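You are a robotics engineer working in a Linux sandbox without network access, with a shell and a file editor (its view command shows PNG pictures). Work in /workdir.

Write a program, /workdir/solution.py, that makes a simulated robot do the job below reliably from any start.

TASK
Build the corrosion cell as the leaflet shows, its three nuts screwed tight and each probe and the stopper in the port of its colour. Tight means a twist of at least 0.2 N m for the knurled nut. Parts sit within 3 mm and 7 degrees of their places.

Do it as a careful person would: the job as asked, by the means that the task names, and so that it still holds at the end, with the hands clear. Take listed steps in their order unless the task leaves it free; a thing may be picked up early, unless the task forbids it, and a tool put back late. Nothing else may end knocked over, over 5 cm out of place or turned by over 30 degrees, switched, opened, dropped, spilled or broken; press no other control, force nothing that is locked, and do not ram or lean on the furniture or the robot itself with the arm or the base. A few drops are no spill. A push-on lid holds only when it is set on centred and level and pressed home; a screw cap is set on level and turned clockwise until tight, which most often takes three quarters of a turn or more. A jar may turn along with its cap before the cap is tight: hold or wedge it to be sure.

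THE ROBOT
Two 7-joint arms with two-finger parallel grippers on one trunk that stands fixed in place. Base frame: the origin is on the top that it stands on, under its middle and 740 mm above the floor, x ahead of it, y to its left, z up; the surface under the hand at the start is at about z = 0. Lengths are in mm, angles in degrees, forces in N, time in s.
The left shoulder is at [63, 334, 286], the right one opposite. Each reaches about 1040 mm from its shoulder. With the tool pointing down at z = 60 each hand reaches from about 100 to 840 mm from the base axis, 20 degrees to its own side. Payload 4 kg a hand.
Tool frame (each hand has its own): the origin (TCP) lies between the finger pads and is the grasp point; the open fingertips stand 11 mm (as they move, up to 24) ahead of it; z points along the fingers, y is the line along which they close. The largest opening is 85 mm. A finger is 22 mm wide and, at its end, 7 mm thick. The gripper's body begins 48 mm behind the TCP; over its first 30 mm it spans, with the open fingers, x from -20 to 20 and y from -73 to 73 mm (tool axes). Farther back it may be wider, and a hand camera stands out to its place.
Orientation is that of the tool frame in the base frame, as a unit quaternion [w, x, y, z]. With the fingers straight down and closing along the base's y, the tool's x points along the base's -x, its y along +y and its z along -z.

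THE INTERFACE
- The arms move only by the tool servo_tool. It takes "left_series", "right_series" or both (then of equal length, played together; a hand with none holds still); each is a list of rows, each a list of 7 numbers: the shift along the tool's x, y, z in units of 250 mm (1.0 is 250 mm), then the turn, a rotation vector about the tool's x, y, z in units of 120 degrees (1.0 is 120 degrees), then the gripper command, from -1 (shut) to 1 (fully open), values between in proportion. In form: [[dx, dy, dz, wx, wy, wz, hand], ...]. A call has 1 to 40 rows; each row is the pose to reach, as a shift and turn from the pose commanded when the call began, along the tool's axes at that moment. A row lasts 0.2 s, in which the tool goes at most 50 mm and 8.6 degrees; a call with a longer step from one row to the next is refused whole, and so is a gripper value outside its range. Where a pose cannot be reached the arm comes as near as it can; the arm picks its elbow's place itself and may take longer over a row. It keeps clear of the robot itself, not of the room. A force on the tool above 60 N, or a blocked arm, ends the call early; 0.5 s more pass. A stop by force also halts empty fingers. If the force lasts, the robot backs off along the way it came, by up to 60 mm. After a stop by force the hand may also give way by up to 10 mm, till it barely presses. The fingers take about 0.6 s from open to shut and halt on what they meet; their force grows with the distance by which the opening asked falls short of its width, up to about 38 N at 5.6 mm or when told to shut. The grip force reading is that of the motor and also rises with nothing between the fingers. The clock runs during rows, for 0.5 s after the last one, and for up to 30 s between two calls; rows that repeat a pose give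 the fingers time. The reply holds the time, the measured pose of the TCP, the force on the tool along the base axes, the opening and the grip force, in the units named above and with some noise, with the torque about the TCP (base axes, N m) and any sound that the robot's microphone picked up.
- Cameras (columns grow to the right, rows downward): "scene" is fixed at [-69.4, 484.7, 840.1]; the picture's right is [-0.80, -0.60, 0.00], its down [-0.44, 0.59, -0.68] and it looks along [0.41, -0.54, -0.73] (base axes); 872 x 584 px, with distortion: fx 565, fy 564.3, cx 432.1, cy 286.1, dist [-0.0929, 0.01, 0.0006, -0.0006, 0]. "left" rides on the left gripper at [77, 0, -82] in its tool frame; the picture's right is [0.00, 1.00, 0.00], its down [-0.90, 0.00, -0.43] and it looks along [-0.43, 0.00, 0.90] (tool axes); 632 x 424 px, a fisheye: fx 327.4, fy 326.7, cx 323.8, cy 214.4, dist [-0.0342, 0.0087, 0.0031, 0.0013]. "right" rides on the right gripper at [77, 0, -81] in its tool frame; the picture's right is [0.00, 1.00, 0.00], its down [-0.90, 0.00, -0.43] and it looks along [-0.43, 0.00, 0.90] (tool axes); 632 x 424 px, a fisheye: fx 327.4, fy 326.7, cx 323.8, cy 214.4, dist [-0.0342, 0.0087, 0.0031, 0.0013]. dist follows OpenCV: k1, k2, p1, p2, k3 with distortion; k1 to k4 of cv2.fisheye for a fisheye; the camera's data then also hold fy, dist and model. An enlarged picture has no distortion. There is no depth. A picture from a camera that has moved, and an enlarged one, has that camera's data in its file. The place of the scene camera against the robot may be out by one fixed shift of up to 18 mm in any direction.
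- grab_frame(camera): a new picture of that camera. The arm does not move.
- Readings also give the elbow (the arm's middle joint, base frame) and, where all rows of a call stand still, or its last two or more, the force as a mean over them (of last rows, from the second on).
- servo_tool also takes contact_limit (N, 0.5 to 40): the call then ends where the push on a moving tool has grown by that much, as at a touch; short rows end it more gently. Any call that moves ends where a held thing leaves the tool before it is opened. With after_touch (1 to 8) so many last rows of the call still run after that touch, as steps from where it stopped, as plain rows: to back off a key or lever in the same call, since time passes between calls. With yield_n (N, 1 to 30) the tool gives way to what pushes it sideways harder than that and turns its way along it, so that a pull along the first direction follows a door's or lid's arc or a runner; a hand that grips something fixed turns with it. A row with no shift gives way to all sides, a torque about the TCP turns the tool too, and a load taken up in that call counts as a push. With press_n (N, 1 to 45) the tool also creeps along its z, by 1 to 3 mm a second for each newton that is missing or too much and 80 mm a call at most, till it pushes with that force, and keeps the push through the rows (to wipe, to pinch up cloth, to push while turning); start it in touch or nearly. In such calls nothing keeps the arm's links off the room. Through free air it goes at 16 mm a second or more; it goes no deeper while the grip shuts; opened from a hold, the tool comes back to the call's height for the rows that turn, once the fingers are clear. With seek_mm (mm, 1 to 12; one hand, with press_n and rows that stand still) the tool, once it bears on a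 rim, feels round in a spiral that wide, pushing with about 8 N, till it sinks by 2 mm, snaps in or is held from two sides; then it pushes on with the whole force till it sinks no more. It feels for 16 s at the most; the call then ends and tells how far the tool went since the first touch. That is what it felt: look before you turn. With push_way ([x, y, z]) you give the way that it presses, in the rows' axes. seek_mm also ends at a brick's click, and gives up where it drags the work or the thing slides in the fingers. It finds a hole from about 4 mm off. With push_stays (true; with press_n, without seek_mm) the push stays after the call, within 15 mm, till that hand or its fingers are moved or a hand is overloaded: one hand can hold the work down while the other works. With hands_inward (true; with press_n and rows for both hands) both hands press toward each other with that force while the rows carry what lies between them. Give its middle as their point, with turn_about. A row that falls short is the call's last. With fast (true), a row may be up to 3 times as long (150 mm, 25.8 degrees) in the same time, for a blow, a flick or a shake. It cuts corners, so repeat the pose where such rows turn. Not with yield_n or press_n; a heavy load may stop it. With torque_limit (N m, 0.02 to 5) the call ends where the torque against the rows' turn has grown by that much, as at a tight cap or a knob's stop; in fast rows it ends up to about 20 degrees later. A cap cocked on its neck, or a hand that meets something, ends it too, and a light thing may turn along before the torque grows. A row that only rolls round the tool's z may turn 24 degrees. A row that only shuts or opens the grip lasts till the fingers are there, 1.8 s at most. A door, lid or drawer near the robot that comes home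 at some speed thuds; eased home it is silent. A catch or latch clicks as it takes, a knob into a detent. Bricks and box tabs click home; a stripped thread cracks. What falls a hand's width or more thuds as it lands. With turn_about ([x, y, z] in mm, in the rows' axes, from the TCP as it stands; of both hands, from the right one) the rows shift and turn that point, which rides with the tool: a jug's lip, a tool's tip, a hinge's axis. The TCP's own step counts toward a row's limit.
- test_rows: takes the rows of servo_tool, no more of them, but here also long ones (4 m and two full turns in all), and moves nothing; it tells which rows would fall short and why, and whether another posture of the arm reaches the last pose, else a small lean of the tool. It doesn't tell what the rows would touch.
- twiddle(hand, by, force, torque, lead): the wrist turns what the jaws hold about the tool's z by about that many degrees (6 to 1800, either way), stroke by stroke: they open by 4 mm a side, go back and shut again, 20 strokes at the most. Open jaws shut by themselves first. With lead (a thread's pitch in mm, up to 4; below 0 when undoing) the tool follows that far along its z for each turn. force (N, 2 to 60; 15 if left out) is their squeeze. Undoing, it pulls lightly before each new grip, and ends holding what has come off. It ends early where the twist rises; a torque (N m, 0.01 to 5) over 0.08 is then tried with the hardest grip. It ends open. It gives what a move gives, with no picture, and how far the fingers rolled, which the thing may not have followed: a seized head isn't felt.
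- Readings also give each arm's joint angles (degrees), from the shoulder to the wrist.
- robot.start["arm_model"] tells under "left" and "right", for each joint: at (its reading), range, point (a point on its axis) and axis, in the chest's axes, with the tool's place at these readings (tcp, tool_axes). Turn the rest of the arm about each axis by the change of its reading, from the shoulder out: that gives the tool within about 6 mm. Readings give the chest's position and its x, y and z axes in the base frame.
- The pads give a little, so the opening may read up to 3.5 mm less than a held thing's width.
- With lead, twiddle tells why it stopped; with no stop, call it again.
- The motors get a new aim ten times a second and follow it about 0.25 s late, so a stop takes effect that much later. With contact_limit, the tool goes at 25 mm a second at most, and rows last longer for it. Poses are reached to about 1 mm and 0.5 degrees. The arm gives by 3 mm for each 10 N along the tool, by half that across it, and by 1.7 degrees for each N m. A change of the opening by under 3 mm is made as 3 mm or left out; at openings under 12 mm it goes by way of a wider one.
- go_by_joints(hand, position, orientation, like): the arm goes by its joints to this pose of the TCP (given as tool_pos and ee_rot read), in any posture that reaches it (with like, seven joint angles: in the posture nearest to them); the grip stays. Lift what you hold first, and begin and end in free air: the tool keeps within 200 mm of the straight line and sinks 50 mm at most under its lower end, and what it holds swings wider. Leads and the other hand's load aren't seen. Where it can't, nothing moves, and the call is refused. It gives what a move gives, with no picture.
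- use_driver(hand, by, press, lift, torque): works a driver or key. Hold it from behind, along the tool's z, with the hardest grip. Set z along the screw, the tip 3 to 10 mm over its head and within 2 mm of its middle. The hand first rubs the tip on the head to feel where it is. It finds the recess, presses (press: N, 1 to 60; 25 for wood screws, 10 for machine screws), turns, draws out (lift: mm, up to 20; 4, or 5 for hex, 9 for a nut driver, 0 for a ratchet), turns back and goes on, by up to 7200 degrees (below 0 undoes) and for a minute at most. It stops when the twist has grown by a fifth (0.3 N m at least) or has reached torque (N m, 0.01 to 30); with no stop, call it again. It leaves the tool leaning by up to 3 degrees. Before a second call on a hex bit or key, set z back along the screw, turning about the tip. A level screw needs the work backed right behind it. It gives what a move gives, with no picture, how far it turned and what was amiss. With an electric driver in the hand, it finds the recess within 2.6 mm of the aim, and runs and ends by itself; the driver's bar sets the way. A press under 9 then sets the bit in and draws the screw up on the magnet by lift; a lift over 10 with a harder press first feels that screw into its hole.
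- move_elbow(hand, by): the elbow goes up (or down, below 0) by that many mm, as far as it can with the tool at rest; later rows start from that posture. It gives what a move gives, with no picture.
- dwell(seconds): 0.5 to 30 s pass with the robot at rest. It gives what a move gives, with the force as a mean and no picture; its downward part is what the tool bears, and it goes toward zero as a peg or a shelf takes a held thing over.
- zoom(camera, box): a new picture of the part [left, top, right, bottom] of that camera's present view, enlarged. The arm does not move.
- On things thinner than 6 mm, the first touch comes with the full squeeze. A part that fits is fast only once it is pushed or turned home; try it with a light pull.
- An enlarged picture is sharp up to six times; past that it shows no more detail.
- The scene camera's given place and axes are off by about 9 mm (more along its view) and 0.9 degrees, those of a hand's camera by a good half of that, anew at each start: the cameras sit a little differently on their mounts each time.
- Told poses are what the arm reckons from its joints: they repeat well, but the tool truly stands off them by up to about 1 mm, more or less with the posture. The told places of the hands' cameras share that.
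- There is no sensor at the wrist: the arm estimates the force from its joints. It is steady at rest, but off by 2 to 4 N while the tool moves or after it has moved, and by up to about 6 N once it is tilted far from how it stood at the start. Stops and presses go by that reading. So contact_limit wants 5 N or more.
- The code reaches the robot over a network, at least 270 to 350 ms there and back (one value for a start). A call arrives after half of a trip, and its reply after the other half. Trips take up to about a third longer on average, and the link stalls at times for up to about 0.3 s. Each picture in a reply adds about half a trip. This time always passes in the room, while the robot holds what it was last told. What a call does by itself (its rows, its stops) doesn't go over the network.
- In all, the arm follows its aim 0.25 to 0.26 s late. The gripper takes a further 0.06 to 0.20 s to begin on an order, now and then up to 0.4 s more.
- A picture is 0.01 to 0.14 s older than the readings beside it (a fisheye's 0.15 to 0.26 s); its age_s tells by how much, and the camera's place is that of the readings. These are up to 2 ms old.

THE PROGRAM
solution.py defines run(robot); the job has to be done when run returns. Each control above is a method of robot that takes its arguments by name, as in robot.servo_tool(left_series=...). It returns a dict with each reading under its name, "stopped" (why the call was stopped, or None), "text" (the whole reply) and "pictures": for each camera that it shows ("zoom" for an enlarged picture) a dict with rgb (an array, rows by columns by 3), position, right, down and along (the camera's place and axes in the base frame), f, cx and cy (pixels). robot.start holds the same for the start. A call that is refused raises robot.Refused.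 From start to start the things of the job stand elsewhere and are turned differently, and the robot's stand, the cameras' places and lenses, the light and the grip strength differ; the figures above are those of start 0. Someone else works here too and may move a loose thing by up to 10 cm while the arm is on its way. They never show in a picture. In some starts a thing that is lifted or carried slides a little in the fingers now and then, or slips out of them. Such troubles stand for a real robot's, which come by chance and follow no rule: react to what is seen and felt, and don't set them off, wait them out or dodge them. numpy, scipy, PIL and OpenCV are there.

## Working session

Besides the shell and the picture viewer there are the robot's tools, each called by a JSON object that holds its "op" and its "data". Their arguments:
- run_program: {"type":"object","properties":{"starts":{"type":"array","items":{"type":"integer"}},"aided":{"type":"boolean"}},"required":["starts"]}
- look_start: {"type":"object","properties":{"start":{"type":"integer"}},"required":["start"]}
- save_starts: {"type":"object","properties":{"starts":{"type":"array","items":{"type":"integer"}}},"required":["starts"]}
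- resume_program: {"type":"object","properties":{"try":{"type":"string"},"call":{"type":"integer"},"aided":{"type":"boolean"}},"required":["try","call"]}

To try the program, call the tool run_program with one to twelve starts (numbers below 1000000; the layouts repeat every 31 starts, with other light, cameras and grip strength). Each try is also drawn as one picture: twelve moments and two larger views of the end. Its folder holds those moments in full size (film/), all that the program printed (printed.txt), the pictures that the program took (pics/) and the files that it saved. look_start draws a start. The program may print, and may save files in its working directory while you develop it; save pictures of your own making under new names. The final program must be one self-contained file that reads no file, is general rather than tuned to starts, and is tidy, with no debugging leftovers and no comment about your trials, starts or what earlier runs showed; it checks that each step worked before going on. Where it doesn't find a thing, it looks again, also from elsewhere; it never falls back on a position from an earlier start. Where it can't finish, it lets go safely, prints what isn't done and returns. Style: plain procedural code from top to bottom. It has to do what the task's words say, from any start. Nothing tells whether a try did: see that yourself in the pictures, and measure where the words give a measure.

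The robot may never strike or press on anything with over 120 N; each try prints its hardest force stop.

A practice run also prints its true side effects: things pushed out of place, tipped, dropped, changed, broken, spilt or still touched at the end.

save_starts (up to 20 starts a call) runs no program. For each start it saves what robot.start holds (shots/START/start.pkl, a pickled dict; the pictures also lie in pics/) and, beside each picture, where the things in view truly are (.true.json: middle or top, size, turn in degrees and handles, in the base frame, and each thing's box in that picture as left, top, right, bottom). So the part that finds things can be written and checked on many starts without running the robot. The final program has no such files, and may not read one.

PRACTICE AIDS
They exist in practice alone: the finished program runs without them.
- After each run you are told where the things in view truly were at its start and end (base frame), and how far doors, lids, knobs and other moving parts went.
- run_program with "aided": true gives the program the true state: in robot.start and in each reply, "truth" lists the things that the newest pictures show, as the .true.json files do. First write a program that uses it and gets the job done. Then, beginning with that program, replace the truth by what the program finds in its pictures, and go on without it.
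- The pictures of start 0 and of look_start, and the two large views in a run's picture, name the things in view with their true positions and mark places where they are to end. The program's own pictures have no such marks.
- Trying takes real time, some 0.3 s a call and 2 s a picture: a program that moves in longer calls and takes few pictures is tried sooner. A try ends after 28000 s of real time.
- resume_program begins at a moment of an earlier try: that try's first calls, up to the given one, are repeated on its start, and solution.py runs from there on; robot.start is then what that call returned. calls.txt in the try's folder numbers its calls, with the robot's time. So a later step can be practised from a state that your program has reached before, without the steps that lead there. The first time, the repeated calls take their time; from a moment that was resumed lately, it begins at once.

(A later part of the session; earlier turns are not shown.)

```bash
cd /workdir && ls && wc -l src/*
```

```text
build.sh
dev
old
pics
runs
shots
solution.py
src
start0
  208 src/p0_head.py
  169 src/p1_motion.py
  360 src/p2_plan.py
  325 src/p3_camera.py
  398 src/p4_find.py
  439 src/p5_task.py
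 1899 total
```

View /workdir/pics/leaf.png

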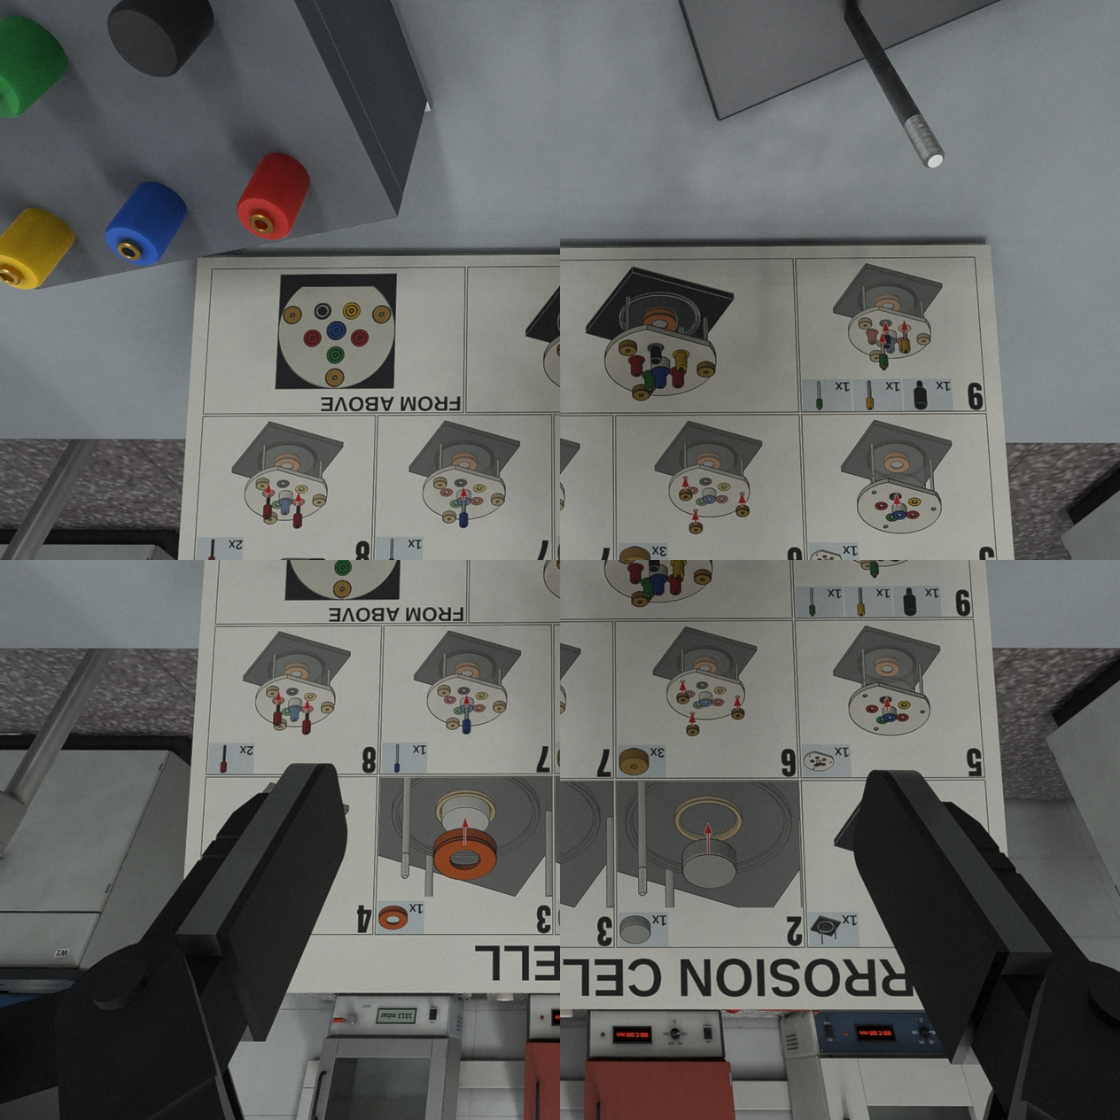

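```bash
cd /workdir && cat src/p0_head.py src/p1_motion.py
```

```text
"""Builds the corrosion cell: disc, cap, tube, lid, three nuts, then the probes and the stopper.

Lengths are in mm and angles in degrees, in the base frame unless noted. A hand's heading is the
bearing of its camera side; its lean tips the wrist toward that side. A thing's place is the middle
of its foot (for a probe, of the foot of its handle).
"""
import itertools
import math
from types import SimpleNamespace

import cv2
import numpy as np
from scipy import ndimage
from scipy.optimize import least_squares
from scipy.spatial import ConvexHull
from scipy.spatial.transform import Rotation

# The robot.
HANDS = ("left", "right")
SIDE = {"left": 1, "right": -1}
SHOULDER = {"left": np.array([60.0, 330.0, 286.0]), "right": np.array([60.0, -330.0, 286.0])}
UPPER_ARM, FOREARM, WRIST_TO_TCP = 420.8, 314.3, 309.4
CAMERA_PLACE = np.array([77.0, 0.0, -81.7])
CAMERA_AXES = Rotation.from_matrix([[0, -0.9026, -0.4305], [1, 0, 0], [0, -0.4305, 0.9026]]).as_matrix()
UP = np.array([0.0, 0.0, 1.0])
TRAVEL_HEIGHT, HOVER = 330.0, 120.0
NUDGES = ((0, 0), (0, 0), (1.5, 0), (-1.5, 0), (0, 1.5), (0, -1.5), (3, 0), (-3, 0))
HEADINGS = np.arange(-180.0, 180.0, 10.0)
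LEANS, TIPPING_LEANS = (0, 8, -8, 15, -15, 25, -25, 35, -35, 45, -45, -55), range(-75, 50, 5)
SKEWS = {"tube": (90,), "probe": (0, 20, -20, 40, -40), "cap": (90, 30, -30, 60, -60), "nut": (90, 30, -30, 60, -60)}
SWEEPS = ((340, 0), (260, 60), (480, -60))
MAP_STEP = 3.0
MAP_X, MAP_Y = np.arange(-150.0, 750.0, MAP_STEP), np.arange(-675.0, 720.0, MAP_STEP)

# The kit. width: between the pads; gap: from the foot up to the fingertips; wall: from the axis to the grip;
# slant: the most that the fingers may stand off the axis; lies: the tilts at which it rests and can be told apart.
SHAPES = {
    "disc": SimpleNamespace(radius=19.65, height=14.0, width=40.0, gap=5.0, wall=0.0, slant=55, lies=(0,)),
    "cap": SimpleNamespace(radius=25.8, height=12.0, width=51.5, gap=3.0, wall=0.0, slant=180, lies=(0, 90, 180)),
    "tube": SimpleNamespace(radius=55.2, height=80.0, width=5.0, gap=56.0, wall=52.6, slant=37, lies=(0, 90)),
    "lid": SimpleNamespace(radius=83.4, height=30.0, width=27.3, gap=14.0, wall=0.0, slant=55, lies=(0,)),
    "nut": SimpleNamespace(radius=12.9, height=16.0, width=26.5, gap=3.0, wall=0.0, slant=180, lies=(0, 90, 180)),
    "probe": SimpleNamespace(radius=8.15, height=26.0, width=16.8, gap=5.0, wall=0.0, slant=100, lies=(0, 90)),
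}
SEAT_HEIGHT = {"disc": 14.0, "cap": 19.0, "tube": 14.0, "lid": 94.0, "nut": 110.0}
ENTRY = {"disc": 4.0, "cap": 9.0, "tube": 12.0, "lid": 27.0, "nut": 11.0}
PITCH, THREAD, TIGHT = 1.0, 6.0, 0.2
RIM_PRESS, FIRM_GRIP = 45.0, 35.0  # In N.
PLATE_HALF, PLATE_TOP, RING_RADIUS, RING_TOP = 85.0, 14.0, 24.7, 17.3
STUD_RADIUS, STUD_BEARINGS, STUD_TOP = 68.5, (90.0, 200.0, 340.0), 121.0
LID_THICKNESS, LID_FLAT, BOSS_RADIUS, PORT_RADIUS = 10.0, 65.8, 13.5, 35.9
PAINT_RADIUS, PAINT_RISE, STUD_HOLE, TUBE_BORE = 12.3, 1.7, 3.4, 50.1
HUB_RADIUS, HUB_HEIGHT, ROD_RADIUS = 6.5, 5.0, 3.3
BORES = {"cap": 11.9, "nut": 3.0}
RECESSES = {"cap": ((21.1, 0.0), (11.9, 10.0)), "nut": ((3.4, 0.0),)}  # The rings seen from below: radius and height.
HOLDER_HALF, HOLDER_TOP = (82.0, 50.3), 100.0
LEAFLET_HALF, LEAFLET_DEPTH, LEAFLET_TOP = 210.0, 145.0, 264.0
FIXTURES = ("leaflet", "base", "holder")
NUTS = ("first nut", "second nut", "third nut")
# In the leaflet's order: colour, length of rod under the handle, bearing of the port on the lid (None: the boss).
PROBES = {
    "reference electrode": ("blue", 86.0, None),
    "first graphite electrode": ("red", 62.0, 18.0),
    "second graphite electrode": ("red", 62.0, 162.0),
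    "port stopper": ("black", 16.0, 306.0),
    "temperature probe": ("yellow", 54.0, 234.0),
    "gas tube": ("green", 70.0, 90.0),
}

# Colours against the table's: middle and spread of log brightness, log red over green and log blue over green.
COLOURS = {
    "plate": ((-0.66, 0.03, 0.01), (0.22, 0.04, 0.04)),
    "grey": ((-0.33, 0.01, 0.03), (0.1, 0.03, 0.03)),
    "white": ((0.45, 0.02, -0.02), (0.15, 0.06, 0.06)),
    "cream": ((0.03, 0.04, -0.06), (0.25, 0.025, 0.02)),
    "teal": ((-0.2, -0.11, 0.02), (0.25, 0.04, 0.035)),
    "brass": ((0.0, 0.2, -0.62), (0.7, 0.15, 0.2)),
    "orange": ((-0.16, 0.66, -0.87), (0.5, 0.14, 0.25)),
    "red": ((-0.6, 1.1, -0.15), (0.6, 0.35, 0.2)),
    "green": ((-0.8, -0.73, -0.64), (0.6, 0.28, 0.2)),
    "yellow": ((-0.2, 0.24, -1.3), (0.6, 0.12, 0.35)),
    "blue": ((-0.5, -0.38, 0.54), (0.6, 0.22, 0.18)),
    "black": ((-1.25, 0.04, 0.0), (0.35, 0.08, 0.08)),
    "red ring": ((-0.15, 0.55, -0.04), (0.35, 0.2, 0.1)),
    "green ring": ((-0.15, -0.33, -0.3), (0.35, 0.13, 0.13)),
    "yellow ring": ((0.15, 0.17, -0.55), (0.3, 0.12, 0.2)),
}
PAINTS = {"disc": "edge", "cap": "orange", "tube": "teal", "lid": "white", "nut": "brass"}
# The share of a thing's edges that a picture must bear out.
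LEAST_SUPPORT = {"base": 0.55, "holder": 0.4, "leaflet": 0.3, "lid": 0.45, "tube": 0.2, "disc": 0.42, "cap": 0.5, "nut": 0.47, "probe": 0.4}
UPENDED_BONUS = {"cap": -0.05, "nut": 0.12}  # A nut on its head still shows most of an upright one's edges.

state = SimpleNamespace()


class Unfinished(Exception):
    """The job cannot go on."""


# ---------------------------------------------------------------- geometry

def turn(axis, degrees):
    return cv2.Rodrigues(np.asarray(axis, float) * math.radians(degrees))[0]


def rotvec(R):
    return Rotation.from_matrix(R).as_rotvec(degrees=True)


def wrap(degrees):
    return (degrees + 180.0) % 360.0 - 180.0


def bearing(v):
    return math.degrees(math.atan2(v[1], v[0]))


def spoke(degrees):
    """Level unit vectors at these bearings."""
    a = np.radians(degrees)
    return np.stack([np.cos(a), np.sin(a), np.zeros_like(a)], -1)


def apart(a, b):
    """Distance as seen from above."""
    return math.hypot(a[0] - b[0], a[1] - b[1])


def level_with(p, z):
    return np.array([p[0], p[1], z], float)


def circle(radius, z, count):
    return radius * spoke(np.arange(count) * 360.0 / count) + z * UP


def drum(radius, low, high, count):
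    return np.vstack([circle(radius, low, count), circle(radius, high, count)])


def lid_rim(z, count):
    return np.maximum(circle(SHAPES["lid"].radius, z, count), [-math.inf, -LID_FLAT, -math.inf])


def grid(xs, ys, zs):
    return np.stack(np.meshgrid(xs, ys, zs, indexing="ij"), -1).reshape(-1, 3).astype(float)


def new_thing(name, at, yaw=0.0):
    kind = "nut" if name in NUTS else "probe" if name in PROBES else name
    return SimpleNamespace(name=name, kind=kind, at=np.array(at, float), axes=turn(UP, yaw), in_port=False)


def copy_of(thing):
    return SimpleNamespace(**vars(thing))


def yaw_of(thing):
    return bearing(thing.axes[:, 0])


def tilt_of(thing):
    return math.degrees(math.acos(np.clip(thing.axes[2, 2], -1, 1)))


def lie_of(thing):
    """0 for a thing that stands about upright, 180 for one on its head, else 90."""
    return 0 if tilt_of(thing) < 20 else 180 if tilt_of(thing) > 160 else 90


def righting(axis):
    """The small turn that sets an axis straight up, level or straight down, whichever is nearest."""
    nearest = max((UP, -UP, spoke(bearing(axis))), key=lambda way: way @ axis)
    return turn(np.cross(axis, nearest), math.degrees(1))


def on(thing, points):
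    """Points given in a thing's own frame, in the base frame."""
    return thing.at + np.asarray(points, float) @ thing.axes.T


def middle_of(thing):
    return on(thing, SHAPES[thing.kind].height / 2 * UP)


def rod_of(name):
    return PROBES[name][1] if name in PROBES else 0.0


def underside(thing, up=UP):
    """How far down a round thing reaches, but for its rod."""
    shape, cosine = SHAPES[thing.kind], np.clip(thing.axes[:, 2] @ up, -1, 1)
    return thing.at @ up + min(0.0, shape.height * cosine) - shape.radius * math.sqrt(1 - cosine ** 2)


def laid(name, place, tilt, toward=0.0, yaw=None):
    """A thing that rests on a place, with its top tilted toward a bearing."""
    thing = new_thing(name, place, toward if yaw is None else yaw)
    if tilt:
        thing.axes = turn(spoke(toward + 90), tilt) @ thing.axes
        thing.at = thing.at + place - level_with(middle_of(thing), underside(thing))
    return thing


def upended(thing):
    other = copy_of(thing)
    other.at, other.axes = on(thing, SHAPES[thing.kind].height * UP), thing.axes @ turn([0, 1, 0], 180)
    return other
# ---------------------------------------------------------------- moving the arms

def tool_axes(heading, lean=0.0):
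    return turn(UP, heading) @ np.diag([1.0, -1.0, -1.0]) @ turn([0, 1, 0], -lean)


def heading_of(R):
    return bearing(R[:, 1]) + 90.0


def fingertip(width):
    """How far the fingertips stand ahead of the TCP at this opening."""
    return math.sqrt(57.5 ** 2 - (width / 2 - 5.5) ** 2) - 33.0


def wrist_of(hand, p, R):
    """From the shoulder to the wrist, with the tool in that pose."""
    return p - WRIST_TO_TCP * R[:, 2] - SHOULDER[hand]


def twist_of(hand, p, R):
    """The hand's heading against the way in which its arm points."""
    return wrap(heading_of(R) - bearing(wrist_of(hand, p, R)))


def posture(hand, p, R):
    """Joint angles that put the tool there with the elbow up."""
    wrist = wrist_of(hand, p, R)
    d, azimuth = np.linalg.norm(wrist), bearing(wrist)
    a, b = UPPER_ARM, FOREARM
    elbow = math.degrees(math.acos(np.clip((d * d - a * a - b * b) / (2 * a * b), -1, 1)))
    pitch = math.degrees(math.acos(wrist[2] / d) - math.acos(np.clip((a * a + d * d - b * b) / (2 * a * d), -1, 1)))
    M = (turn(UP, azimuth) @ turn([0, 1, 0], pitch + elbow)).T @ R @ turn(UP, 180)
    roll = (bearing(M[:, 2]) + 90) % 180 - 90
    M = turn(UP, -roll) @ M
    bend, spin = math.degrees(math.atan2(M[0, 2], M[2, 2])), math.degrees(math.atan2(M[1, 0], M[1, 1]))
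    s = SIDE[hand]
    return np.array([-s * azimuth, pitch, 0.0, elbow, s * roll, bend, s * spin])


def ask(method, **arguments):
    reply = getattr(state.robot, method)(**arguments)
    if "clock" in reply:
        state.now = reply
    return reply


def tool_pose(hand):
    w, x, y, z = state.now[hand + "_ee_rot"]
    return np.array(state.now[hand + "_tool_pos"], float), Rotation.from_quat([x, y, z, w]).as_matrix()


def track(hand, p, R, sure):
    """Keeps up the estimate of the pose last commanded, from which the next rows count."""
    measured_p, measured_R = tool_pose(hand)
    shift, twist = measured_p - p, rotvec(measured_R @ R.T)
    if not sure or np.linalg.norm(shift) > 1.5 or np.linalg.norm(twist) > 0.8:
        state.aim[hand], state.trust[hand] = (measured_p, measured_R), 1
        return
    n = state.trust[hand] = min(state.trust[hand] + 1, 4)
    state.aim[hand] = (p + shift / n, turn(twist, 1 / n) @ R)


def rows_to(hand, poses):
    p0, R0 = state.aim[hand]
    return np.array([[*(R0.T @ (p - p0) / 250), *(rotvec(R0.T @ R) / 120), state.grip[hand]] for p, R in poses]).tolist()


def play(hand, poses, **options):
    """Goes through the poses, in calls short enough to turn by less than half a turn."""
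    for first in range(0, len(poses), 24):
        chunk = poses[first:first + 24]
        reply = ask("servo_tool", **{hand + "_series": rows_to(hand, chunk)}, **options)
        track(hand, *chunk[-1], sure=not reply["stopped"] and "press_n" not in options)
        if reply["stopped"]:
            break
    return reply


def steps(first, last, step):
    """Poses along the straight line from one pose to another."""
    (p0, R0), (p, R) = first, last
    twist = rotvec(R @ R0.T)
    n = max(1, math.ceil(np.linalg.norm(p - p0) / step), math.ceil(np.linalg.norm(twist) / 7))
    return [(p0 + (p - p0) * k / n, turn(twist, k / n) @ R0) for k in range(1, n + 1)]


def move(hand, p, R=None, step=30.0, **options):
    poses = steps(state.aim[hand], (p, state.aim[hand][1] if R is None else R), step)
    return play(hand, poses + poses[-1:], **options)


def set_opening(hand, width):
    state.grip[hand] = float(np.clip(width / 42.5 - 1, -1, 1))
    return play(hand, [state.aim[hand]] * 2)


def opening(hand):
    return float(state.now[hand + "_width"])


def around(hand, outward, radius, z, twist=0.0, lean=0.0):
    """A pose in polar terms about the hand's shoulder; outward is the angle away from the other arm."""
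    azimuth = outward * SIDE[hand]
    return SHOULDER[hand] * [1, 1, 0] + radius * spoke(azimuth) + z * UP, tool_axes(azimuth + twist, lean)


def swing(hand, p, R):
    """Goes by the joints, which also puts the elbow up again. Both ends must be high in free air."""
    x, y, z, w = Rotation.from_matrix(R).as_quat().tolist()
    try:
        reply = ask("go_by_joints", hand=hand, position=p.tolist(), orientation=[w, x, y, z], like=posture(hand, p, R).tolist())
    except state.robot.Refused:
        return False
    state.trust[hand] = 4
    track(hand, p, R, sure=not reply["stopped"])
    return np.linalg.norm(tool_pose(hand)[0] - p) < 10


def cross(hand, p, R):
    """Swings to a pose; where that is refused, by way of a pose ahead of the shoulder."""
    detours = [around(hand, outward, 380, 400) for outward in (-10, -35, 15)]
    return swing(hand, p, R) or any(swing(hand, *detour) and swing(hand, p, R) for detour in detours)


def within_reach(hand, p, R):
    """The pose, moved toward or away from the shoulder as far as the arm's length calls for."""
    wrist = wrist_of(hand, p, R)
    radius, (least, most) = math.hypot(wrist[0], wrist[1]), np.sqrt(np.maximum(np.array([260.0, 715.0]) ** 2 - wrist[2] ** 2, 0.0))
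    return p + (np.clip(radius, least, most) - radius) * spoke(bearing(wrist)), R


def overhead(hand, p, R):
    """The upright pose at travelling height over a lower one."""
    if p[2] > TRAVEL_HEIGHT - 5:
        return p, R
    return within_reach(hand, level_with(p, TRAVEL_HEIGHT), tool_axes(heading_of(R)))


def rise(hand):
    if state.aim[hand][0][2] < TRAVEL_HEIGHT - 5:
        move(hand, *overhead(hand, *state.aim[hand]), step=40)


def park(hand):
    if not state.parked[hand]:
        rise(hand)
        state.parked[hand] = cross(hand, *around(hand, 40, 350, 420))


def travel(hand, p, R):
    """Takes an empty hand up, over everything on the table and down to the pose. The other arm stands aside."""
    park(HANDS[1 - HANDS.index(hand)])
    rise(hand)
    state.parked[hand] = False
    top = overhead(hand, p, R)
    if not cross(hand, *top):
        return False
    if p[2] < top[0][2]:
        move(hand, p, R, step=40)
    return np.linalg.norm(tool_pose(hand)[0] - p) < 10


def reaches(hand, p, R):
    """Asks the robot whether a straight line from here ends at that pose."""
    reply = ask("test_rows", **{hand + "_series": rows_to(hand, [(p, R)])})
    return "fall short" not in reply["text"]
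```

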